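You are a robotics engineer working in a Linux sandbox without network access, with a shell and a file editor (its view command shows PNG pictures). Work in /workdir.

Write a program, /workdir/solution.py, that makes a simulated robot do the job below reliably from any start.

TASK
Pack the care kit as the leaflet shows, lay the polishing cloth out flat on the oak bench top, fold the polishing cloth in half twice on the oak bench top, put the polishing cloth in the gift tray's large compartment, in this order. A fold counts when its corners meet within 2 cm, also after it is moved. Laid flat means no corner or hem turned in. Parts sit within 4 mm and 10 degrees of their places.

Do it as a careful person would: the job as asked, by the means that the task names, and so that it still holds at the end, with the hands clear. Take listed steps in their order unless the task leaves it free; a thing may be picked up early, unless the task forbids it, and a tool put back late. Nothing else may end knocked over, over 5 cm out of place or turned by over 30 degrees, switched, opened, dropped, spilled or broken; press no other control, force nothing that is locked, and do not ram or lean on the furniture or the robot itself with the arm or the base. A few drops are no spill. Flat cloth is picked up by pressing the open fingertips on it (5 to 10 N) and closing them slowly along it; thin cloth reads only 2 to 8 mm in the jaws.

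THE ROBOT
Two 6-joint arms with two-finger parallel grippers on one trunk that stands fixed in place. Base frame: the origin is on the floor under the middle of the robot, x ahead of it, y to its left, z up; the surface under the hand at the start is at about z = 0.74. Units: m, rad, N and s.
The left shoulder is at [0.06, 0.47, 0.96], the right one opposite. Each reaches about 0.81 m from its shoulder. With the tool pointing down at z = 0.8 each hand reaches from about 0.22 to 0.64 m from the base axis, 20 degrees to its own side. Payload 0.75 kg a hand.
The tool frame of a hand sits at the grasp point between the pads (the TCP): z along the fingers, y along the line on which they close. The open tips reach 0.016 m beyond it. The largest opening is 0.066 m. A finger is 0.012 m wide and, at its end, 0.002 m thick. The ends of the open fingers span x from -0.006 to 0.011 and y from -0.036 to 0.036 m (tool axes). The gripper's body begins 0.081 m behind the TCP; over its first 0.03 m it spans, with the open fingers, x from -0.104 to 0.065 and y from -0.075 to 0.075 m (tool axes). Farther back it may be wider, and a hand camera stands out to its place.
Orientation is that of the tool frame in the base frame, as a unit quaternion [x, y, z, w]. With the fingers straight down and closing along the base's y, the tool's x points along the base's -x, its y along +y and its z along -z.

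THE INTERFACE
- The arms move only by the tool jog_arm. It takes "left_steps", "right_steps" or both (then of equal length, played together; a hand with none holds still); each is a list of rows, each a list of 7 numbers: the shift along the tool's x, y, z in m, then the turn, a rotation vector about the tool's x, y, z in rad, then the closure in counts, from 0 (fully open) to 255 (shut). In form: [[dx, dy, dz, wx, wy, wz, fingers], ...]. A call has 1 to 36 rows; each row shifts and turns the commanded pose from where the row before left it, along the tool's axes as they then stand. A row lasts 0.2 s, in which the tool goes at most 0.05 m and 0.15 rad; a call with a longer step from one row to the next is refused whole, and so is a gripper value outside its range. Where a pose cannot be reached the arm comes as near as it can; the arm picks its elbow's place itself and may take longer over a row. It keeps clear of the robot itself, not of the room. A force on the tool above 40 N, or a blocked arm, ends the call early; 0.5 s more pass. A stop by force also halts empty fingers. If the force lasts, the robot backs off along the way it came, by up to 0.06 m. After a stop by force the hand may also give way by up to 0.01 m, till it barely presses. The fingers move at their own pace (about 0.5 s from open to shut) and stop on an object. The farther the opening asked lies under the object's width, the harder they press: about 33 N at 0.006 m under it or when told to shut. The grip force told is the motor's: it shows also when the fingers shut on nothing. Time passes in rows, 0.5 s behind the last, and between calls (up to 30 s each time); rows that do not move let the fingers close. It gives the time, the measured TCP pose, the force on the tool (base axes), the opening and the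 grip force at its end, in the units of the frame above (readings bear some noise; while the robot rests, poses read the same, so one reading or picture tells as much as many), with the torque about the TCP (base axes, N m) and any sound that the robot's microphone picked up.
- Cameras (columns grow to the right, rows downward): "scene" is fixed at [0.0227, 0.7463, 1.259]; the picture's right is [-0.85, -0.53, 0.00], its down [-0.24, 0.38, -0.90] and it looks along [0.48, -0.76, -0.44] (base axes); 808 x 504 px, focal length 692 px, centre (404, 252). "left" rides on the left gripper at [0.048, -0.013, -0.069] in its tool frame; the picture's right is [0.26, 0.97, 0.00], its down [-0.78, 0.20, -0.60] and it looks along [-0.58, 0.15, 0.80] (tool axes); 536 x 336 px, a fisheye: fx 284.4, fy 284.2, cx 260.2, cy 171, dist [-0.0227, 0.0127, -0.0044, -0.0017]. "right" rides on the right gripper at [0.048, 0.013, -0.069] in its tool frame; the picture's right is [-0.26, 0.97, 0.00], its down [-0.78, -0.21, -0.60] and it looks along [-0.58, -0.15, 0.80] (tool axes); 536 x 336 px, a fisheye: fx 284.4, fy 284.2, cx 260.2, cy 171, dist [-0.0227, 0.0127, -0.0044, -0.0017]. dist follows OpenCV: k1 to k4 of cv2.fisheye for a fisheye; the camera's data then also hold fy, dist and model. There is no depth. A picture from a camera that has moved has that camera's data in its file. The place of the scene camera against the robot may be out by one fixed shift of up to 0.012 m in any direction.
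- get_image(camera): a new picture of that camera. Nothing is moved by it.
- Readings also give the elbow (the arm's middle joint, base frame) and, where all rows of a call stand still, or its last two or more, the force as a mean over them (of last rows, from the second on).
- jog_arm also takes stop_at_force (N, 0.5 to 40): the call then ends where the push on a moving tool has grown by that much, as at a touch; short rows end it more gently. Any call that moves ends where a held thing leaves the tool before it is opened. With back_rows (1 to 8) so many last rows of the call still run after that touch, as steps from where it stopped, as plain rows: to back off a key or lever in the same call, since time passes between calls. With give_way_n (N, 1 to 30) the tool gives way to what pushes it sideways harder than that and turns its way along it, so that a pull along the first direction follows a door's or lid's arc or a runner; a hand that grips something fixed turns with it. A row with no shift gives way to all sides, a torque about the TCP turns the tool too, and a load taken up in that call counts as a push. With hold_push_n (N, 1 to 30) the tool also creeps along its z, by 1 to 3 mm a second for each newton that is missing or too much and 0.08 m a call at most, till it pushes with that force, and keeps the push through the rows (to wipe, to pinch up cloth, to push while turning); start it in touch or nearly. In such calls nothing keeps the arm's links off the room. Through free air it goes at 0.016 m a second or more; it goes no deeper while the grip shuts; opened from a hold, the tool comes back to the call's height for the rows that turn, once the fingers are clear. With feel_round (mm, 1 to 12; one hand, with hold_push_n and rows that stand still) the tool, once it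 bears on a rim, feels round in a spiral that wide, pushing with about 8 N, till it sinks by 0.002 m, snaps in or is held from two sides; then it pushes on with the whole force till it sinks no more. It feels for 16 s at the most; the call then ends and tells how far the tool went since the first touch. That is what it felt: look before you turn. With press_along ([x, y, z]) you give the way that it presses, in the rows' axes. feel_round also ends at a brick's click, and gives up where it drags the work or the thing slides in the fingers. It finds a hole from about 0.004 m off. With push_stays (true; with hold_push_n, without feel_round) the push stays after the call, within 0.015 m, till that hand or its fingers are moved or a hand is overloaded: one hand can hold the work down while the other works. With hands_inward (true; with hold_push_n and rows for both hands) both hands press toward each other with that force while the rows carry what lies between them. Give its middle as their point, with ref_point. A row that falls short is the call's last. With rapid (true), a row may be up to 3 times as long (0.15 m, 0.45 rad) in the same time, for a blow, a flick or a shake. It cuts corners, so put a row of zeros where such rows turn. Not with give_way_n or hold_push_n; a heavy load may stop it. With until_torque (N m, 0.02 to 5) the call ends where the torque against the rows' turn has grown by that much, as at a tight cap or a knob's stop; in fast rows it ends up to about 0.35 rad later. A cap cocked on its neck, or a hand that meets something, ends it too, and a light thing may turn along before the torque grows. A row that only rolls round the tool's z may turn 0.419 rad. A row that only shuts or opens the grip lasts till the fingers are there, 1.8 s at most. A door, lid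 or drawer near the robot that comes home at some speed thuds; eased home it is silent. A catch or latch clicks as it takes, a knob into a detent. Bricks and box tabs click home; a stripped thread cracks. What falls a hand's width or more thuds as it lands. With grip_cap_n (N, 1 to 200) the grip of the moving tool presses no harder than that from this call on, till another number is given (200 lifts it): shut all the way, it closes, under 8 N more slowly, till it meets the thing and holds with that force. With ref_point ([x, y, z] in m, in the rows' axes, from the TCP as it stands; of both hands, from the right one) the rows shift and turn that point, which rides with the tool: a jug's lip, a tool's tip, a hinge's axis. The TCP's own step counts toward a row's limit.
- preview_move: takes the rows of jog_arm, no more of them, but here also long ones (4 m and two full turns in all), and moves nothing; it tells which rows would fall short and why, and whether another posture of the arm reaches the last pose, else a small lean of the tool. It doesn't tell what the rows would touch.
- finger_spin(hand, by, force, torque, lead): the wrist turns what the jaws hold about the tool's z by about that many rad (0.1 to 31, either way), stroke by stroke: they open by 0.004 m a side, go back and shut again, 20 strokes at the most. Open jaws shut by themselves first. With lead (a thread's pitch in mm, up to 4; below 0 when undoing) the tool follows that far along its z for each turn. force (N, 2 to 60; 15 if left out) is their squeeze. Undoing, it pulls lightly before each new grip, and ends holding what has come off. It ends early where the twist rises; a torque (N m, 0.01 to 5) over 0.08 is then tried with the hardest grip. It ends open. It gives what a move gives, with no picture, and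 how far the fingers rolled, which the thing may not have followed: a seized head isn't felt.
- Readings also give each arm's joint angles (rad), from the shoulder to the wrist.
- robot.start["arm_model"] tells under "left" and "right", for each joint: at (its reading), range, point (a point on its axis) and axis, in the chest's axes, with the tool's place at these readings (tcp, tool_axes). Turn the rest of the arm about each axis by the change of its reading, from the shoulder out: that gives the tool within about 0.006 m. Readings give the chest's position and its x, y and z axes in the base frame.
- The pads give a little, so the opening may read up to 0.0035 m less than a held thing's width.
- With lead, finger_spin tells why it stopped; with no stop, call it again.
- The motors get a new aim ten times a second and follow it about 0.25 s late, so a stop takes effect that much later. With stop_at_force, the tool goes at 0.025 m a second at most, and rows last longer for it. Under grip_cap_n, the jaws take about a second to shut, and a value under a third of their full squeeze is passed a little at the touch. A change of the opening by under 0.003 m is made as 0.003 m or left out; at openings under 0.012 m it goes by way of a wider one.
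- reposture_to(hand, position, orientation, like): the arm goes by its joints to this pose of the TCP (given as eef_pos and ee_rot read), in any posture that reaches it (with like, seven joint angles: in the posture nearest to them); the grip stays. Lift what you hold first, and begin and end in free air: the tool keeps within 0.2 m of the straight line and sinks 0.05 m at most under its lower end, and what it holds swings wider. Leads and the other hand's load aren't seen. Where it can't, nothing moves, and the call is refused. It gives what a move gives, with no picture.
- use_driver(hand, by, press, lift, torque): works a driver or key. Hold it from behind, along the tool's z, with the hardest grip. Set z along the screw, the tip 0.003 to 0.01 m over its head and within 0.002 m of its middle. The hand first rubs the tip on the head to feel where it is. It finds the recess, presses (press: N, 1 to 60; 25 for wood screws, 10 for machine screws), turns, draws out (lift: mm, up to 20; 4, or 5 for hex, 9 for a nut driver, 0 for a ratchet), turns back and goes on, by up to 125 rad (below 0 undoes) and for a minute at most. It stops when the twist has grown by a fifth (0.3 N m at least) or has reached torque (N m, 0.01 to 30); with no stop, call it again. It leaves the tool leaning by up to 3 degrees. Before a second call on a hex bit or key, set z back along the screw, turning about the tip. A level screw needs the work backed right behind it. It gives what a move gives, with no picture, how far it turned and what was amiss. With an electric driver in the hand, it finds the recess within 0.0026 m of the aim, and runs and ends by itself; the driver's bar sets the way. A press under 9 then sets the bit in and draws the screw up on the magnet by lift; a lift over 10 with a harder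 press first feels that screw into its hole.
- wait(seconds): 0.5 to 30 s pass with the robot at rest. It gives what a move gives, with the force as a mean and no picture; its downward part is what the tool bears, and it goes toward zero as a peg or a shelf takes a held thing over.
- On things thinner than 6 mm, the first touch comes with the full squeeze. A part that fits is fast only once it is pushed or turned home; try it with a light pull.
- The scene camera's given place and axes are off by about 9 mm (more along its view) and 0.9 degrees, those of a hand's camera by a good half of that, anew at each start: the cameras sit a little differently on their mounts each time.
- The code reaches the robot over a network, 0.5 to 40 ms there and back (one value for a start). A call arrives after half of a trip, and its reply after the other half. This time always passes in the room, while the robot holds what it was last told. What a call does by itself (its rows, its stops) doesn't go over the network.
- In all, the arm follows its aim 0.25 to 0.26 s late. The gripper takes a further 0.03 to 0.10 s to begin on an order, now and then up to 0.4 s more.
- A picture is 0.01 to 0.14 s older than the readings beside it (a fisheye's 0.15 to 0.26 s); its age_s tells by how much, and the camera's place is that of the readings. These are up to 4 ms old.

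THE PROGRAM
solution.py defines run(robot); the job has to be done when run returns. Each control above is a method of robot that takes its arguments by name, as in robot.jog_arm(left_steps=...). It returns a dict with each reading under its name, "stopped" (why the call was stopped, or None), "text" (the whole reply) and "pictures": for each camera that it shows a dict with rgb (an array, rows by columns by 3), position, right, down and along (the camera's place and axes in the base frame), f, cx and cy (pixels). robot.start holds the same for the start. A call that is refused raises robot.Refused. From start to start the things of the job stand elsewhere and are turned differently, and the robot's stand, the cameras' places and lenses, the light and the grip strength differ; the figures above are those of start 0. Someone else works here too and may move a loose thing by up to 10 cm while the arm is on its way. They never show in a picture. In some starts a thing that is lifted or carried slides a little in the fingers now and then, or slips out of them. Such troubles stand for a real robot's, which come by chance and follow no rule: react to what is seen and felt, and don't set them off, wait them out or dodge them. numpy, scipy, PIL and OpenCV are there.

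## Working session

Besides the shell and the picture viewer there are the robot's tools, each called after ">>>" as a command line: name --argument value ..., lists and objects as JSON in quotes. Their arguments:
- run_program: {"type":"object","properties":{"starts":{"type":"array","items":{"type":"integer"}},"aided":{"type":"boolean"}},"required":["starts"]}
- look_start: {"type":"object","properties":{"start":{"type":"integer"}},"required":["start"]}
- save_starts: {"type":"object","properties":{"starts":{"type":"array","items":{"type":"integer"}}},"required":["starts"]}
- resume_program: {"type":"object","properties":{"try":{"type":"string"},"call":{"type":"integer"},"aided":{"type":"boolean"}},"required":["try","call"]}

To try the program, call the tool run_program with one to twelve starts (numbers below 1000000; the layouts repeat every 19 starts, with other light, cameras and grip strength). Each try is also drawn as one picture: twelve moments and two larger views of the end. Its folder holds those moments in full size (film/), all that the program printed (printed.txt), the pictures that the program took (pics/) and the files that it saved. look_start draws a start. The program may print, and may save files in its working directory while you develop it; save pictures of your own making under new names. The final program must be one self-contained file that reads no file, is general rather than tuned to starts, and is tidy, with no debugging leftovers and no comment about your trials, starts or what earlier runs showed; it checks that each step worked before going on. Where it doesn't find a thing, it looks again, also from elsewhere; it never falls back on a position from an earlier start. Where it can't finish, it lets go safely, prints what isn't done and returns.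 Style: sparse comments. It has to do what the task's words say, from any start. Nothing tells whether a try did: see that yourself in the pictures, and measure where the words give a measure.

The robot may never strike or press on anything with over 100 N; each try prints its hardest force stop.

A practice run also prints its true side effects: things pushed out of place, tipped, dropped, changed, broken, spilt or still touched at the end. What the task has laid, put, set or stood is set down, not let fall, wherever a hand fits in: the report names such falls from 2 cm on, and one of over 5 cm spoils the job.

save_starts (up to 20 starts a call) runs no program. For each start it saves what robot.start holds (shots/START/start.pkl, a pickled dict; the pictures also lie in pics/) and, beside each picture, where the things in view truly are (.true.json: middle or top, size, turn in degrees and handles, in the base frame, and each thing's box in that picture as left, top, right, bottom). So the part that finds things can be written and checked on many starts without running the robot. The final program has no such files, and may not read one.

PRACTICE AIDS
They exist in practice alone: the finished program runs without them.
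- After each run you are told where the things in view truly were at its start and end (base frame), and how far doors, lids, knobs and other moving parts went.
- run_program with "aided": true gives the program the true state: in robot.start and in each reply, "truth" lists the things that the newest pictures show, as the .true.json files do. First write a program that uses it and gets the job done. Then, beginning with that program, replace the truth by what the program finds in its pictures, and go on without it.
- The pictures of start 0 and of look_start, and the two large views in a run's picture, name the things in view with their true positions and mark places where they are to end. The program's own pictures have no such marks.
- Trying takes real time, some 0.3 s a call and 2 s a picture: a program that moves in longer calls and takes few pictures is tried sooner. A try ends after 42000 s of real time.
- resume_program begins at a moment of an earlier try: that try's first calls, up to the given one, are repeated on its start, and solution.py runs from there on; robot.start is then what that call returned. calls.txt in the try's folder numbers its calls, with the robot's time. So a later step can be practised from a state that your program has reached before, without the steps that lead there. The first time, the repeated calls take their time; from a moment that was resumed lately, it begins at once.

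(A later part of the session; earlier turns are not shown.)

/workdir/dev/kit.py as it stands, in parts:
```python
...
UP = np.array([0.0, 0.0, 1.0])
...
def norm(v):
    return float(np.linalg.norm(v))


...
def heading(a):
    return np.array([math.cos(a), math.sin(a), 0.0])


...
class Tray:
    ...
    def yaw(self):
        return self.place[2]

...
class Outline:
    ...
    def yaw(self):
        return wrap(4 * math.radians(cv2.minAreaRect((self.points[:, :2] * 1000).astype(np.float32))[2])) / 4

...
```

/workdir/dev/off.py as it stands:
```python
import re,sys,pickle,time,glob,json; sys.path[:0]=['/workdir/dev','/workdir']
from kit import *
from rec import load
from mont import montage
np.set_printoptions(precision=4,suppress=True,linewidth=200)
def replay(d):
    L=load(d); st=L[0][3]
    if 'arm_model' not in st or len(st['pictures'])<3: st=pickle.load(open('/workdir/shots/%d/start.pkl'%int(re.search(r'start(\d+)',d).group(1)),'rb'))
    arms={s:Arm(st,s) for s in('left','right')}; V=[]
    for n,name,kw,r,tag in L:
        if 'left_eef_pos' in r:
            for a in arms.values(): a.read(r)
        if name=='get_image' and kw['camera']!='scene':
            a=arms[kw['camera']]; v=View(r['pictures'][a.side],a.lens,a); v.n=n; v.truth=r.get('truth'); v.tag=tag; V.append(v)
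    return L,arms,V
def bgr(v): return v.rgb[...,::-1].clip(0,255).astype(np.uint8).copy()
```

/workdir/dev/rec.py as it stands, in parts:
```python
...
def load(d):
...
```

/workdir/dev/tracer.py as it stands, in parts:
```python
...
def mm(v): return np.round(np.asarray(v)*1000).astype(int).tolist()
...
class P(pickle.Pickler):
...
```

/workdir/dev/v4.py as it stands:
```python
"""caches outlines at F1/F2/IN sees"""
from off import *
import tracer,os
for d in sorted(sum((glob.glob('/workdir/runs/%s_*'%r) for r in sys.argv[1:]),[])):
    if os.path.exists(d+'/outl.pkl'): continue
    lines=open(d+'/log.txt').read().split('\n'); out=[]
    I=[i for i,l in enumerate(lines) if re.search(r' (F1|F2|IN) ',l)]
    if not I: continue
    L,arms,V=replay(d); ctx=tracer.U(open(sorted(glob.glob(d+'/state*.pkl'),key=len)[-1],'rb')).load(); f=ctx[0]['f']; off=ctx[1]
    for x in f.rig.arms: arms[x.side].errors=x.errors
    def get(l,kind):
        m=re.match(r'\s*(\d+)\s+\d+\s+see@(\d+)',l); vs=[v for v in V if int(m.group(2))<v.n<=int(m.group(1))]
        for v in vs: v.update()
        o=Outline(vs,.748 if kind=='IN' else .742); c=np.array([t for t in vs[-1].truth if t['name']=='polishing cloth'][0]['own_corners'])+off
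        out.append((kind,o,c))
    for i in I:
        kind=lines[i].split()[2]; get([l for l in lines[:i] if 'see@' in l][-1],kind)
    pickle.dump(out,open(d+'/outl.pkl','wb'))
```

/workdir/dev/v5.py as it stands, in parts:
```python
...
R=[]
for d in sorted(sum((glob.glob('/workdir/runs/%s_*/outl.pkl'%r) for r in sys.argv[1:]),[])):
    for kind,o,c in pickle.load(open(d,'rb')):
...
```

```bash
cd /workdir/dev; python3 v4.py 109 111; python3 v5.py 106 107 109 111 | awk '{printf "%s; ", $0} NR%3==0{print ""}'; cat > v6.py <<'EOF'
from off import *
from tracer import mm
R=[]
for d in sorted(sum((glob.glob('/workdir/runs/%s_*/outl.pkl'%r) for r in sys.argv[2:]),[])):
    for kind,o,c in pickle.load(open(d,'rb')):
        if kind!=sys.argv[1]: continue
        e=max(norm((a-b)[:2]) for a in c for b in c)
        a=heading(o.yaw()); u=-np.cross(UP,a); P=(o.points-o.centre)@np.column_stack([a,u])
        w=[np.ptp(P[s*P[:,0]>.03,1]) for s in (-1,1)]; l=[np.ptp(P[s*P[:,1]>.03,0]) for s in (-1,1)]
        R.append((e,'%s e%d x%s y%s n%d %.3f'%(d.split('/')[-2].replace('start',''),e*1000,mm(l),mm(w),len(o.corners),o.share)))
print('; '.join(s.replace(', ',',') for _,s in sorted(R)))
EOF
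echo; python3 v6.py F2 106 107 109 111
```

```text
106_3 e3 len 279 279 w [139, 134] n4 sh0.482; 111_14 e3 len 275 278 w [143, 139] n4 sh0.488; 111_10 e5 len 278 277 w [138, 139] n4 sh0.486; 
111_17 e6 len 279 275 w [140, 138] n4 sh0.481; 111_13 e6 len 277 274 w [140, 139] n4 sh0.481; 109_8 e6 len 276 277 w [142, 140] n4 sh0.486; 
109_14 e7 len 275 274 w [139, 138] n4 sh0.480; 107_15 e7 len 274 276 w [138, 142] n4 sh0.478; 109_13 e7 len 278 276 w [139, 139] n4 sh0.480; 
111_3 e8 len 277 281 w [150, 140] n4 sh0.499; 111_4 e8 len 278 276 w [138, 140] n4 sh0.488; 111_12 e8 len 279 278 w [141, 143] n4 sh0.489; 
109_6 e8 len 277 279 w [140, 135] n4 sh0.481; 107_0 e8 len 279 277 w [122, 126] n5 sh0.462; 107_13 e8 len 277 278 w [140, 138] n4 sh0.485; 
109_5 e8 len 283 279 w [147, 142] n4 sh0.496; 111_15 e8 len 278 277 w [140, 141] n4 sh0.485; 106_1 e8 len 280 276 w [138, 136] n4 sh0.478; 
106_8 e9 len 277 285 w [146, 144] n4 sh0.501; 106_7 e9 len 280 276 w [144, 140] n4 sh0.494; 109_16 e9 len 282 277 w [141, 142] n4 sh0.488; 
109_1 e9 len 282 276 w [136, 137] n4 sh0.482; 109_0 e10 len 284 276 w [139, 138] n4 sh0.482; 106_11 e10 len 280 277 w [143, 141] n4 sh0.495; 
106_9 e10 len 276 274 w [142, 140] n4 sh0.487; 111_0 e11 len 283 278 w [136, 136] n4 sh0.485; 106_0 e12 len 274 283 w [137, 139] n4 sh0.499; 
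111_16 e13 len 282 279 w [140, 138] n4 sh0.486; 107_2 e13 len 288 280 w [129, 127] n4 sh0.464; 106_4 e14 len 282 284 w [143, 146] n4 sh0.507; 
106_5 e17 len 278 278 w [154, 138] n4 sh0.492; 109_17 e18 len 284 276 w [137, 137] n4 sh0.484; 111_7 e18 len 282 284 w [144, 139] n4 sh0.504; 
109_4 e19 len 278 276 w [142, 139] n4 sh0.492; 106_6 e22 len 278 282 w [141, 136] n4 sh0.496; 107_12 e24 len 280 279 w [133, 134] n4 sh0.485; 
107_6 e25 len 278 271 w [128, 134] n4 sh0.480; 107_16 e26 len 280 284 w [151, 141] n4 sh0.484; 107_4 e28 len 281 278 w [154, 135] n4 sh0.485; 
111_11 e31 len 279 284 w [144, 142] n4 sh0.502; 107_10 e38 len 288 277 w [150, 138] n5 sh0.506; 106_10 e39 len 285 288 w [144, 140] n5 sh0.497; 
107_17 e46 len 275 276 w [138, 131] n4 sh0.472; 106_2 e48 len 297 280 w [140, 142] n4 sh0.494; 
111_14 e5 x[144,141] y[153,142] n4 0.255; 106_11 e8 x[141,143] y[149,143] n4 0.252; 109_14 e8 x[130,144] y[147,145] n4 0.245; 111_13 e9 x[136,139] y[151,145] n4 0.248; 109_6 e10 x[142,141] y[151,147] n5 0.258; 107_15 e10 x[143,140] y[150,142] n4 0.252; 107_13 e11 x[138,145] y[147,145] n4 0.249; 106_7 e12 x[139,144] y[148,147] n5 0.251; 111_10 e12 x[146,145] y[150,145] n4 0.262; 106_1 e12 x[131,144] y[146,146] n4 0.238; 106_9 e13 x[137,141] y[147,149] n5 0.253; 109_0 e13 x[145,141] y[149,146] n5 0.255; 111_3 e14 x[137,141] y[146,143] n4 0.248; 111_17 e14 x[135,139] y[148,142] n4 0.249; 109_8 e14 x[137,141] y[146,153] n5 0.252; 111_12 e15 x[141,142] y[150,150] n4 0.259; 106_4 e16 x[139,146] y[143,143] n5 0.253; 106_8 e17 x[138,147] y[139,150] n4 0.249; 111_4 e17 x[142,143] y[149,147] n4 0.256; 106_6 e18 x[142,142] y[160,157] n7 0.258; 109_1 e18 x[135,140] y[140,152] n4 0.239; 109_17 e19 x[126,145] y[149,144] n4 0.239; 111_0 e19 x[138,145] y[146,149] n5 0.258; 109_4 e21 x[136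,143] y[146,153] n4 0.249; 107_2 e24 x[138,146] y[148,156] n5 0.260; 107_12 e24 x[146,154] y[161,146] n5 0.279; 111_7 e26 x[143,142] y[153,153] n5 0.266; 111_15 e27 x[129,143] y[145,155] n5 0.244; 106_0 e28 x[145,149] y[153,151] n5 0.276; 109_16 e29 x[138,146] y[146,155] n4 0.251; 109_13 e30 x[129,147] y[145,156] n5 0.240; 111_11 e32 x[138,147] y[147,148] n6 0.253; 107_10 e36 x[130,149] y[152,160] n6 0.260; 107_4 e39 x[144,148] y[146,153] n5 0.271; 107_0 e181 x[156,147] y[144,151] n8 0.288
```

```bash
cd /workdir; cat src/i_packer.py; sed -n '1,/def fit/p' src/e_tray.py | head -70; grep -n "def " src/e_tray.py; sed -n '/def follow/,/^$/p' src/e_tray.py
```

```text
class Packer:
    """Stands the parts in their pockets: one hand carries them, the other one's camera helps to aim."""
    BACK = 0.05

    def __init__(self, rig, tray, bench, arm):
        self.rig, self.tray, self.bench, self.arm, self.watcher = rig, tray, bench, arm, rig.other(arm)
        self.parts, self.done, self.held, self.source = {}, set(), None, None

    def note(self, name, part):
        self.parts[name], self.rig.room[name] = part, [part.solid()] if part else []
        self.tray.contents = [part.solid() for part in self.parts.values() if part]
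        self.done.discard(name)

    def screens(self, name):
        return [solid for other in ("tray", *SHAPES) if other != name for solid in self.rig.room.get(other, [])]

    def sightings(self, name, views):
        return Part.sightings(name, views, self.rig.room.get("leaflet", []))

    def review(self, views):
        """Looks in new views for the parts that are missing or no longer where they were."""
        for name in SHAPES:
            if self.parts.get(name):
                part = self.parts[name].fitted(views, (6, 3), (0.003,) * 3 + (0.03,) * 3)
                share, count = part.support(views, self.screens(name))
                if share > 0.25 or count < 100 * len(views) ** 0.5:
                    continue
            found = (Part.find(name, views, near, self.screens(name)) for near in self.sightings(name, views))
            self.note(name, next(filter(None, found), None))

    def likely_places(self, name):
        for _ in range(2):
            if self.parts.get(name):
                yield self.parts[name].centre
        for ahead in (0.32, 0.38):
            for arm in self.rig.arms:
                self.rig.park(arm)
            views = sweep(self.rig, ahead)
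            views += inspect(self.rig, self.arm, at(self.tray.place + (0, 0.17 * self.arm.outward, 0), BENCH_Z), 0.35,
                             ((-1.4, 0.6), (ahead, 0.5)))
            self.find_tray(views)
            self.review(views)
            yield from self.sightings(name, views)

    def locate(self, name):
        """Finds a part anew in close pictures, if need be after a look over the whole bench."""
        for attempt, near in enumerate(self.likely_places(name)):
            ahead = bearing(near - self.arm.chain.shoulder) + 0.4 * math.sin(2 * attempt)
            views = inspect(self.rig, self.arm, near, 0.22, ((ahead + 1.2, 0.6), (ahead, 0.15), (ahead - 1.0, 0.65)))
            self.note(name, Part.find(name, views, near, self.screens(name), self.parts.get(name)))
            found = self.parts[name]
            self.review(views)
            if found:
                return found
        raise Trouble(f"the {name} is nowhere to be seen")

    def find_tray(self, views):
        for distance in (0.0, 0.3, 0.42):
            if distance:
                views = inspect(self.rig, self.watcher, at(self.tray.place, Tray.TOP), distance, ((1.2, 0.5), (0.3, 0.4)))
            if views and self.tray.follow(views):
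                self.rig.room["tray"] = self.tray.solids()
                return
        raise Trouble("the gift tray is nowhere to be seen")

    def seats(self, name):
        """The poses in which a part sits in its pocket."""
        shape = SHAPES[name]
        turns = [rz(k * math.pi / 12) for k in range(24)] if shape.radius else [np.eye(3), rx(math.pi), ry(math.pi), rz(math.pi)]
        return [Part(name, self.tray.pocket(name) + shape.half[2] * UP, rz(self.tray.yaw) @ R) for R in turns]

    def nearest_seat(self, part):
        seat = max(self.seats(part.name), key=lambda s: np.trace(s.R.T @ part.R))
        return Part(part.name, seat.centre, swing(part.R[:, 2], UP) @ part.R) if part.shape.radius else seat

    def packed(self, part):
        seat = self.nearest_seat(part)
        return norm((part.centre - seat.centre) * (1, 1, 0.8)) < 0.005 and norm(rotvec(seat.R.T @ part.R)) < 0.12

    def rests(self, part, upright):
        """Poses on a free part of the bench, in which a part can be set down to be taken better."""
        shape, shoulder = part.shape, self.arm.chain.shoulder
        places = [at(shoulder + reach * heading(a), BENCH_Z + 0.004) for reach in (0.38, 0.42) for a in np.arange(-0.6, 0.4, 0.1)]
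        place = min(places, key=lambda p: norm(p - part.centre) - 10 * min(0.11, self.rig.gap(p[None], ("bench", part.name))))
        turns = [np.eye(3), rx(math.pi)][:1 if shape.radius else 2] if upright else [ry(-math.pi / 2) @ rz(a) for a in (0, math.pi)]
        return [Part(part.name, at(place, BENCH_Z + (shape.half[2] if upright else shape.radius or shape.half[0])),
                     rz(bearing(place - shoulder) + yaw) @ R) for R in turns for yaw in (np.arange(-3, 3, 0.3) if upright else (-0.8, 0, 0.8))]

    def strain(self, name, poses, opening, ample):
        """A cost for how awkward and tight some poses of the hand are; infinite if one cannot be taken."""
        joints = [self.arm.solve(*pose, 0.012) for pose in poses]
        if any(q is None or q[4] < 0.2 or abs(q[3]) > 1.5 or np.abs(q - joints[0]).max() > 1 for q in joints):
            return math.inf
        room = min(self.rig.hand_gap(pose, opening, (name,), ("bench", "board")) for pose in poses)
        floor = self.rig.gap(poses[0][0] + finger_points(round(opening, 3)) @ poses[0][1].T, (name,))
        if room < 0.003 or floor < 0.001:
            return math.inf
        stretch = norm(self.arm.chain.links(joints[0])[0][3] - self.arm.chain.shoulder) / self.arm.chain.span
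        return 200 * max(0.0, ample - room) + 0.1 * abs(joints[0][5]) + max(0.0, 0.6 - joints[0][4]) + 10 * max(0.0, stretch - 0.93)

    def grasps(self, part):
        """For each slant of the fingers against the part's axis, the best pose and opening to take it with."""
        shape, level = part.shape, bearing(part.R[2])
        frames = [[rz(level + k * math.pi / 12) for k in range(24)]] if shape.radius else [
            [rx(flip) @ rz(k * math.pi / 2)] for flip in (0, math.pi) for k in range(4)]
        top = shape.profile[shape.profile[:, 0] > shape.radius - 0.0003, 2].max() if shape.radius else shape.half[2]
        floor = part.surface()[:, 2].min() + 0.0025
        for group, slant in itertools.product(frames, np.arange(-2.7, 2.71, 0.15)):
            holds = sorted((20 * abs(below - 0.007 - 0.01 * abs(slant)) + 60 * (0.011 - depth) + 60 * (0.018 - play), below, depth, play)
                           for below in (0.008, 0.015, 0.022, 0.03) for depth in (0.011, 0.007, 0.004) for play in (0.018, 0.011))
            options = [(math.inf,)]
            for frame in group:
                R = part.R @ frame @ downward(0, slant)
                if R[2, 2] > -0.45 or abs(R[2, 1]) > 0.33 or not shape.radius and abs(slant) > 1.6:
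                    continue
                width = 2 * (shape.radius or abs(frame[:, 1] @ shape.half))
                for cost, below, depth, play in holds:
                    cost += abs(R[2, 1]) + 0.6 * abs(slant - 0.25)
                    p = part.centre + (top - below) * part.R @ frame[:, 2] - R @ (TIPS - depth * UP)
                    opening = min(OPEN, width + play)
                    if cost < options[-1][0] and p[2] + (finger_points(round(opening, 3)) @ R[2]).min() > floor:
                        cost += self.strain(part.name, [(p - s * self.BACK * R[:, 2], R) for s in (0, 0.4, 1)], opening, 0.011)
                        if cost < options[-1][0]:
                            held = Part(part.name, part.centre, part.R @ frame if shape.radius else part.R)
                            options.append((cost, (p, R), opening, held.seen_from((p, R))))
            yield from options[1:][-1:]

    def placing(self, held, opening, goals):
        """The cost of the easiest of the goals for a part in the hand, and that goal."""
        def cost(goal):
            p, R = held.carrier(goal)
            return self.strain(held.name, [(p, R), (p + 0.04 * UP, R), (p - self.BACK * R[:, 2], R)], opening, 0.007)
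        return min(((cost(goal), goal) for goal in goals), key=lambda option: option[0])

    def destinations(self, part):
        return self.seats(part.name), self.rests(part, True), self.rests(part, False)

    def plan(self, part):
        """The best grasp, and whether it leads straight to the pocket (0) or to a rest on the bench (1, 2)."""
        grasps = sorted(self.grasps(part), key=lambda grasp: grasp[0])
        for kind, goals in enumerate(self.destinations(part)):
            least, best = math.inf, None
            for cost, pose, opening, held in grasps:
                total = cost + self.placing(held, opening - 0.006, goals)[0] if cost < least else math.inf
                if total < least:
                    least, best = total, (pose, opening, held)
            if best:
                return best, kind
        raise Trouble(f"there is no room to take the {part.name}")

    def take(self, part, pose, opening, held):
        rig, arm, (p, R) = self.rig, self.arm, pose
        rig.go(arm, arm.solve(p - self.BACK * R[:, 2], R), opening, still=1)
        view = rig.look(arm)
        seen = part.fitted([view], (12, 6, 3), (0.004, 0.004, 0, 0, 0, 0))
        if seen.support([view])[0] < 0.12 or norm(seen.centre - part.centre) > 0.008:
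            raise Trouble(f"the {part.name} has moved")
        p = p + (seen.centre - part.centre) @ R[:, 1] * R[:, 1]
        rig.move({arm: [(p - 0.028 * R[:, 2], R)]}, 0.06, trust=1)
        rig.move({arm: [(p - 0.012 * R[:, 2], R)]}, 0.04)
        rig.move({arm: [(p, R)]}, 0.04, trust=0)
        held = held.carried_by((p, R)).seen_from(arm.pose())
        rig.grip([arm], max(0.0, opening - 0.026), 5)
        rig.grip([arm], 0.0)
        if not opening - 0.026 < arm.width < opening - 0.005:
            rig.grip([arm], opening, 3)
            raise Trouble(f"the fingers have missed the {part.name}")
        self.note(part.name, None)
        self.held, self.source, arm.load = held, held.carried_by(arm.pose()), held.surface()
        rig.move({arm: [(p + 0.03 * UP, R)]}, 0.06)

    def watch(self):
        """Measures with both hands' cameras how the part sits in the hand; tells whether the tray is there."""
        pocket = self.tray.pocket(self.held.name)
        views = self.tray.follow([self.rig.look(arm) for arm in self.rig.arms])
        if not views or norm(self.tray.pocket(self.held.name) - pocket) > 0.012:
            return False
        part = self.held.carried_by(self.arm.pose()).fitted(views, (14, 10, 5, 3))
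        if part.support(views)[0] < 0.35:
            part = Part.find(part.name, views, part.centre, known=part) or part
        if part.support(views)[0] > 0.15:
            self.held = part.seen_from(self.arm.pose())
        self.rig.room["tray"] = self.tray.solids()
        return True

    def bring(self, attempt):
        """Holds the part over its pocket, with the other hand's camera beside it."""
        rig, arm = self.rig, self.arm
        cost, seat = self.placing(self.held, arm.width + 0.012, self.seats(self.held.name))
        p, R = self.held.carrier(seat)
        if cost < math.inf:
            rig.go(arm, arm.solve(p + 0.04 * UP, R), speed=0.15)
        elif norm(self.offset()[:2]) > 0.01:
            raise Trouble(f"the {seat.name}'s pocket is out of reach")
        posts = self.posts(at(seat.centre, Tray.TOP + 0.02))
        for q in posts[attempt % 4:] + posts:
            with contextlib.suppress(Trouble):
                return rig.go(self.watcher, q, OPEN, alone=False, still=1)

    def posts(self, target):
        """Joint angles from which the watcher has a free view of a target, the best first."""
        (p, R), side, options = self.arm.pose(), self.arm.outward, []
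        things = np.vstack([p + HAND_BODY @ R.T] + [part.surface() for part in self.parts.values() if part]) - target
        own = self.arm.camera(self.arm.q)[0] - target
        for distance, aside, slant in itertools.product((0.21, 0.28), (-0.1, 0.2, 0.5, 0.8, 1.1), (0.6, 0.8)):
            q = viewpoint(self.rig, self.watcher, target, distance, aside * side, slant, aside * side, (-0.33, -0.12 * side, 0.94))
            if q is not None:
                sight = unit(self.watcher.camera(q)[0] - target)
                clear = np.linalg.norm(np.cross(things[things @ sight > 0], sight), axis=1).min(initial=0.035)
                options.append((2 * distance + abs(angle(sight, UP) - 0.75) - 30 * clear - math.sin(angle(sight, own)), q))
        return [q for _, q in sorted(options, key=lambda option: option[0])]

    def foot(self):
        """The lower end of the held part, in tool axes."""
        axis = self.held.R[:, 2]
        return self.held.centre - axis * self.held.shape.half[2] * np.sign(self.arm.pose()[1][2] @ axis)

    def offset(self):
        """Where the held part's lower end is, from the middle of its pocket's mouth."""
        p, R = self.arm.pose()
        return p + R @ self.foot() - at(self.tray.pocket(self.held.name), Tray.TOP)

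    def aimed(self, offset):
        """The tool's pose that holds the part upright at such an offset."""
        p, R = self.held.carrier(self.nearest_seat(self.held.carried_by(self.arm.pose())))
        return p + offset + (Tray.TOP - Tray.FLOOR) * UP, R

    def enters(self, aside):
        """Lines the part up a little aside of its pocket's middle and tries whether it goes in."""
        for _ in range(3):
            self.rig.home_in(self.arm, self.aimed(aside + 0.005 * UP), self.foot())
            self.watch()
            miss = norm((self.offset() - aside)[:2])
            if not 0.0015 < miss < 0.01:
                break
        if miss < 0.003:
            self.lower(-0.005, 0.02)
        if self.offset()[2] < -0.001:
            self.lower(-0.009, 0.02)
            self.watch()
        return self.offset()[2] < -0.004 and norm(self.offset()[:2]) < 0.006

    def lower(self, height, speed):
        """Moves the part straight up or down to a height over its pocket's mouth."""
        p, R = self.arm.aim()
        self.rig.move({self.arm: [(at(p, Tray.TOP + height - R[2] @ self.foot()), R)]}, speed, trust=0, still=1)

    def insert(self):
        for attempt in range(7):
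            self.bring(attempt)
            if not self.watch():
                self.find_tray([])
            elif self.enters(0.001 * (attempt > 1) * heading(2.5 * attempt)):
                self.lower(Tray.FLOOR - Tray.TOP, 0.03)
                return self.release()
            self.lower(0.018, 0.05)
        raise Trouble(f"the {self.held.name} does not go into its pocket")

    def set_down(self):
        arm, held = self.arm, self.held
        for goals in (*self.destinations(held.carried_by(arm.pose()))[1:], [self.source]):
            cost, goal = self.placing(held, arm.width + 0.012, goals)
            if cost < math.inf:
                p, R = held.carrier(goal)
                self.rig.go(arm, arm.solve(p + 0.03 * UP, R), speed=0.15, trust=1)
                self.rig.move({arm: [(p - 0.002 * UP, R)]}, 0.03, trust=0)
                return self.release()
        raise Trouble(f"the {held.name} cannot be set down")

    def release(self):
        rig, arm = self.rig, self.arm
        if self.held and arm.width > 0.01:
            self.note(self.held.name, self.held.carried_by(arm.pose()))
        if arm.opening < max(0.001, arm.width - 0.003):
            rig.grip([arm], min(OPEN, arm.width + 0.012), 3)
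        self.held, arm.load, (p, R) = None, np.zeros((0, 3)), arm.aim()
        rig.move({arm: [(p - self.BACK * R[:, 2], R)]}, 0.06, still=1)

    def confirm(self, name):
        """Checks with both cameras that a part that was just let go sits in its pocket."""
        views = [self.rig.look(arm) for arm in self.rig.arms]
        views = self.tray.follow(views) or views
        self.note(name, self.parts[name].fitted(views))
        if self.packed(self.parts[name]) and self.parts[name].support(views, self.screens(name))[0] > 0.3:
            self.done.add(name)

    def free_hand(self):
        """After a mishap, sets down what the hand still holds and backs it away."""
        if self.held and self.arm.width > 0.01:
            self.set_down()
        elif self.held or self.rig.arm_gap(self.arm, self.arm.q) < 0.01:
            self.release()

    def advance(self, name):
        """Takes a part one step toward its pocket."""
        with contextlib.suppress(Trouble):
            self.rig.park(self.watcher)
        self.free_hand()
        part = self.locate(name)
        if self.packed(part):
            return self.done.add(name)
        grasp, detour = self.plan(part)
        self.take(part, *grasp)
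        if detour:
            return self.set_down()
        self.insert()
        self.confirm(name)

    def pack(self, views):
        self.review(views)
        for _, name, _ in itertools.product(range(4), SHAPES, range(3)):
            if name not in self.done:
                with contextlib.suppress(Trouble):
                    self.advance(name)
        if len(self.done) < len(SHAPES):
            raise Trouble("not in its pocket: " + ", ".join(name for name in SHAPES if name not in self.done))


class Tray:
    """The gift tray; its x axis runs from the large compartment to the foam with the pockets."""
    HALF = np.array([0.127, 0.11])
    TOP, FLOOR = BENCH_Z + 0.026, BENCH_Z + 0.0055
    FOAM_X, POCKET_X, PLAY = 0.0543, 0.089, 0.0015
    POCKETS = {"rouge stick": (0.0905, 0.01), "silver dip jar": (0.0445, 0.022), "gem wash bottle": (-0.0065, 0.015),
               "buffing block": (-0.05, None), "polish stick": (-0.0895, 0.01)}

    def __init__(self, place):
        self.place, self.contents = np.array(place, float), []
        rims = [(np.array([self.FOAM_X, y, self.TOP]), heading(0)) for y in np.arange(-0.09, 0.091, 0.008)]
        for y, radius in self.POCKETS.values():
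            middle = np.array([self.POCKET_X, y, self.TOP])
            if radius:
                rims += [(middle + heading(a) * (radius + self.PLAY), heading(a))
                         for a in np.arange(0, 2 * math.pi, 0.004 / radius)]
            else:
                rims += [(middle + p, n) for p, n in self.sides(np.array([0.025, 0.011]) + self.PLAY, 0.004)]
        self.rims = np.array(rims).transpose(1, 0, 2)
        self.outline = np.array(self.sides(self.HALF, 0.008)).transpose(1, 0, 2)

    @staticmethod
    def sides(half, step):
        return [(heading(k * math.pi / 2) * half[k % 2] + heading((k + 1) * math.pi / 2) * s, heading(k * math.pi / 2))
                for k in range(4) for s in np.arange(step - half[1 - k % 2], half[1 - k % 2] - step / 2, step)]

    @property
    def yaw(self):
        return self.place[2]

    def world(self, points, place=None):
        place = self.place if place is None else place
        return np.asarray(points) @ rz(place[2]).T + at(place, 0)

    def local(self, points):
        return (np.asarray(points) - at(self.place, 0)) @ rz(self.yaw)

    def pocket(self, name):
        return self.world([self.POCKET_X, self.POCKETS[name][0], self.FLOOR])

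    def footprint(self, margin=0.0):
        return rectangle(self.place, self.yaw, self.HALF + margin)

    def solids(self):
        foam = Solid(self.world([(self.FOAM_X + self.HALF[0]) / 2, 0, BENCH_Z]), rz(self.yaw),
                     ((self.HALF[0] - self.FOAM_X) / 2, self.HALF[1], self.TOP - BENCH_Z))
        floor = Solid(at(self.place, BENCH_Z), rz(self.yaw), (*self.HALF, 0.005))
        return [foam, floor] + walls(self.place, self.yaw, self.HALF, self.TOP - BENCH_Z, 0.005)

    @classmethod
    def find(cls, views):
        """A rough place from the colours of the compartment, the foam and the bench round them."""
        plan = Plan((0.05, -0.65), (0.95, 0.8), 0.005)
        blue, other, wood, seen = (np.zeros(plan.shape, np.float32) for _ in range(4))
        for view in views:
            colours, free = plan.lay(view, cls.TOP - 0.005)
            blue += free & is_tray(colours)
            wood += free & is_wood(colours)
            other += free & ~is_tray(colours) & ~is_wood(colours) & (colours.max(-1) < 110)
            seen += free
        blue, other, wood = (m / np.maximum(seen, 1) for m in (blue, other, wood))
        patch, best = Plan((-0.2, -0.2), (0.201, 0.201), plan.cell), (0.0, None)
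        for yaw in np.arange(-math.pi, math.pi, math.pi / 36):
            whole = patch.fill(rectangle((0, 0), yaw, cls.HALF))
            foam = whole & (patch.xy @ heading(yaw)[:2] > cls.FOAM_X)
            ring = patch.fill(rectangle((0, 0), yaw, cls.HALF + 0.02)) & ~whole
            score = sum(cv2.filter2D(image, -1, kernel.astype(np.float32), borderType=cv2.BORDER_CONSTANT)
                        for image, kernel in ((blue - wood, whole & ~foam), (other - wood, foam), (wood - blue, ring)))
11:    def __init__(self, place):
25:    def sides(half, step):
30:    def yaw(self):
33:    def world(self, points, place=None):
37:    def local(self, points):
40:    def pocket(self, name):
43:    def footprint(self, margin=0.0):
46:    def solids(self):
53:    def find(cls, views):
76:    def tolerance(self, view):
80:    def match(self, view, reach):
101:    def motion(self, views, reach, spread):
105:    def follow(self, views):
107:        def guesses():
124:    def registered(self, view):
131:    def support(self, view):
138:    def misses(self, view, match, place=None, pose=None):
143:def robust_fit(residuals, count, scale=0.6, rounds=30):
145:    def weighted(x):
151:def match_fingers(arm, views):
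167:        def misses(errors, match=(points[good], uv[good], n[good])):
174:def calibrate(tray, views, fingers, reaches):
180:        def unpack(x):
184:        def residuals(x):
    def follow(self, views):
        """Keeps the tray's place up to date; gives the views fitted to it, or None if they do not show it."""
        def guesses():
            yield before, (8, 5, 3)
            yield before, (20, 12, 8, 8, 5, 3)
            yield (Tray.find(views) or self).place, (20, 12, 8, 8, 5, 3)
        before = self.place
        best = 8, before, None
        for self.place, reaches in guesses():
            for reach in reaches:
                self.place = self.place + self.motion(views, reach, (0.01, 0.01, 0, 0, 0, 0.03))[[0, 1, 5]]
            fitted = [self.registered(copy.copy(view)) for view in views]
            support = sum(self.support(a) for a, b in zip(fitted, views) if norm(a.c - b.c) < 0.007) / len(views) ** 0.5
            best = max(best, (support, self.place, fitted), key=lambda option: option[0])
            if support > 20:
                break
        _, self.place, fitted = best
        return fitted
```

```bash
cd /workdir/dev; cat > v6.py <<'EOF'
from off import *
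from tracer import mm
R=[]
for d in sorted(sum((glob.glob('/workdir/runs/%s_*/outl.pkl'%r) for r in sys.argv[2:]),[])):
    for kind,o,c in pickle.load(open(d,'rb')):
        if kind!=sys.argv[1]: continue
        e=max(norm((a-b)[:2]) for a in c for b in c)
        if kind=='F1': e=max(norm(x[:2]) for x in min(([c[0]-c[1],c[3]-c[2]],[c[0]-c[3],c[1]-c[2]]),key=lambda r:max(map(norm,r))))
        s=np.sort(cv2.minAreaRect((o.points[:,:2]*1000).astype(np.float32))[1])
        R.append((e,'%d:%dx%d/%d/%d'%(e*1000,*s,len(o.corners),1000*o.share)))
print(' '.join(s for _,s in sorted(R)))
EOF
for k in F1 F2; do python3 v6.py $k 106 107 109 111; echo; done; python3 v6.py IN 109 111; cat smoke.py; cat sum.sh; cat x_pack.py; cat pk.sh
```

```text
3:146x284/4/488 3:147x289/4/482 5:147x282/4/486 6:146x284/4/481 6:147x280/4/481 6:147x284/4/486 7:145x277/4/479 7:146x277/4/477 7:145x281/4/479 8:146x280/4/487 8:149x289/4/498 8:149x282/4/489 8:143x284/4/480 8:139x284/5/462 8:145x279/4/484 8:150x290/4/495 8:147x279/4/484 8:143x283/4/478 9:150x285/4/501 9:148x282/4/494 9:148x285/4/488 9:143x284/4/481 10:145x285/4/481 10:148x280/4/486 10:149x282/4/494 11:144x285/4/485 12:147x283/4/499 13:147x286/4/485 13:138x290/4/464 14:151x285/4/506 17:153x287/4/491 18:145x284/4/484 18:148x287/4/503 19:148x283/4/492 22:145x286/4/496 24:145x287/4/485 25:146x280/4/479 26:156x297/4/483 28:153x281/4/484 31:152x289/4/501 38:151x288/5/506 39:148x299/5/497 46:143x283/4/472 48:147x297/4/493

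5:144x154/4/254 8:143x153/4/251 8:144x147/4/244 9:138x157/4/248 10:144x155/5/258 10:145x152/4/252 11:144x151/4/248 12:144x147/5/251 12:146x154/4/261 12:143x146/4/238 13:141x157/5/253 13:148x151/5/255 14:140x149/4/248 14:138x152/4/249 14:140x156/5/251 15:142x160/4/259 16:146x149/5/253 17:147x149/4/248 17:142x159/4/256 18:143x160/7/257 18:139x152/4/238 19:144x148/4/239 19:144x154/5/258 21:143x152/4/248 24:145x156/5/259 24:154x163/5/278 26:142x162/5/266 27:143x155/5/244 28:149x161/5/275 29:146x154/4/250 30:146x156/5/240 32:147x165/6/252 36:148x161/6/259 39:147x159/5/271 181:163x185/8/288

9:141x167/4/256 9:147x156/4/262 11:146x167/5/264 12:146x168/6/262 12:142x158/4/261 13:146x152/4/260 13:144x155/4/263 14:158x159/6/269 14:144x168/4/274 14:143x157/4/262 15:147x157/5/257 15:145x158/5/256 15:158x161/6/289 16:153x162/5/282 16:147x167/5/270 16:142x160/5/256 16:144x169/4/263 17:145x164/5/267 17:143x158/4/255 17:143x169/5/268 17:144x157/4/256 17:143x159/4/259 18:148x153/4/262 18:145x158/4/254 20:153x157/6/264 21:150x159/5/266 21:143x156/4/257 22:142x153/4/250 22:149x163/6/269 23:145x161/4/256 24:153x163/4/282 24:146x155/4/256 25:154x170/6/286 25:151x152/4/260 25:160x162/5/286 25:163x168/6/293 29:158x170/7/294 30:158x165/6/276 36:154x170/8/284 40:163x165/6/287
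"""smoke.py run : plays solution.py against the recorded replies of a run (by kind of call, in order)"""
import sys,os,shutil; sys.path[:0]=['/workdir/dev']
from rec import load
L=load('/workdir/runs/'+sys.argv[1]); d='/workdir/tmp/smoke_'+sys.argv[1].split('_')[1]; shutil.rmtree(d,ignore_errors=True); os.makedirs(d); os.chdir(d)
N=int(sys.argv[2]) if len(sys.argv)>2 else 10**6
class R:
    start=L[0][3]; i=0
    class Refused(Exception): pass
    def __getattr__(s,name):
        def call(**kw):
            for j in range(s.i+1,min(N,len(L))):
                if L[j][1]==name and L[j][2].get('camera')==kw.get('camera'): s.i=j; return L[j][3]
            raise SystemError('end of record')
        return call
g={}; exec(compile(open('/workdir/solution.py').read(),'solution.py','exec'),g); g['Arm'].astray=lambda s:False; g['run'](R())
if os.path.exists('log.txt'): os.system("grep -v see@ log.txt | tail -4 | cut -c1-170")
for d in /workdir/runs/$1; do echo -n "${d##*start}: "; grep -E " (draw_out|trail|lay|turn|tow|spread|recover|smooth)@| (F1|F2|IN|TROUBLE|EXC|near|CHECK) " $d/log.txt | sed 's/, /,/g' | awk '/RAISED/{sub(/@.*/,"",$3); printf "!%s ",$3; next} /spread@/{printf "FLAT%s(%s,t%s) ",substr($NF,2),$1,$2; next} /@/{sub(/@.*/,"",$3); printf "%s%s ",($3=="turn"?"u":$3=="tow"?"w":$3),substr($NF,3); next} {$2=""; printf "{%s} ",substr($0,1,75)}'; echo; done
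import sys; sys.path[:0]=['/workdir/dev']
from tracer import *
def pst():
    n=G.ctx.get('name'); t=truth(n)
    return '' if not t else 'T%s t%d'%(mm(np.array(t['centre'])+G.off-[0,0,.74]),t['tilt'])
Part.brief=lambda p:'%s t%.1f'%(mm(p.centre-[0,0,.74]),math.degrees(angle(p.R[:,2],UP)))
_adv=Packer.advance
def adv(s,n):
    G.ctx['name']=n; G.ctx['count']=G.ctx.get('count',0)+1
    if G.ctx['count']>G.ctx.get('cap',12): raise RuntimeError('cap')
    return _adv(s,n)
Packer.advance=adv
_w=Packer.watch
def watch(s):
    h0=s.held; t0=s.tray.place.copy(); r=_w(s); p=s.held.carried_by(s.arm.pose()); foot=p.centre-p.R[:,2]*p.shape.half[2]*np.sign(p.R[2,2]); se=s.nearest_seat(p)
    log('  miss',((foot-s.tray.pocket(p.name))*1000).round(1),'rot',np.degrees(rotvec(p.R@se.R.T)).round(1),'dheld',((s.held.centre-h0.centre)*1000).round(1),'%.1f'%math.degrees(angle(s.held.R[:,2],h0.R[:,2])),'dtray',((s.tray.place-t0)*1000).round(1)); return r
Packer.watch=watch
_play=Rig.play
def play(s,rows,*a,**k):
    _play(s,rows,*a,**k)
    if 'feel_round' in k: log('  FEEL',G.rec.last['text'].split('chest axes')[-1][55:300].replace('\n',' '))
    if G.rec.clock>520: raise RuntimeError('time')
    if G.rec.tag in('insert','enters') and s.left in rows:
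        pk=G.ctx['pk']; p=pk.held.carried_by(s.left.pose()); log('    at',((p.centre-p.R[:,2]*p.shape.half[2]*np.sign(p.R[2,2])-pk.tray.pocket(p.name))*1000).round(1),s.left.force.round(),G.rec.tag)
Rig.play=play
_pl=Packer.plan
def plan(s,p):
    g,k=_pl(s,p); log('  plan kind',k,'lean %.0f'%math.degrees(angle(g[0][1][:,2],-UP)),'slant %.0f'%math.degrees(angle(g[2].R[:,2],-UP)),'held',mm(g[2].centre)); return g,k
Packer.plan=plan
trace(Packer,'advance locate take enters insert set_down release confirm find_tray',saving=('advance',),state=pst)
def setup(robot):
    rig=Rig(begin(robot)); tray,views=survey(rig); bench=Bench(views,tray); rig.room.update(bench.solids)
    if truth('gift tray'): G.off=at(tray.place[:2]-truth('gift tray')['centre'][:2],0)
    pk=Packer(rig,tray,bench,rig.left); G.ctx=dict(f=pk,pk=pk,quiet=('board',))
    return rig,tray,bench,views,pk
@guarded
def run(robot):
    rig,tray,bench,views,pk=setup(robot)
    pk.pack(views)
for d in /workdir/runs/$1; do echo -n "${d##*start}: "; grep -E "RAISED|near|stopp|apart|find_tray|^ *[0-9]+ +[0-9]+  advance|enters.*False|set_down|EXC" $d/log.txt | sed -e 's/^ *[0-9]* *\([0-9]*\) *advance@\([0-9]*\) \([a-z][a-z][a-z]\).*/\3@\2(\1)/' -e 's/^ *[0-9]* *[0-9]* *//' -e 's/ w[0-9.]*\/.*//' -e 's/RAISED/!/; s/Trouble//' | grep -v "^insert.*!\|^EXC.*cap\|^EXC.*time" | cut -c1-${2:-60} | head -22 | tr '\n' ';' | tr -s ' '; echo; done
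```

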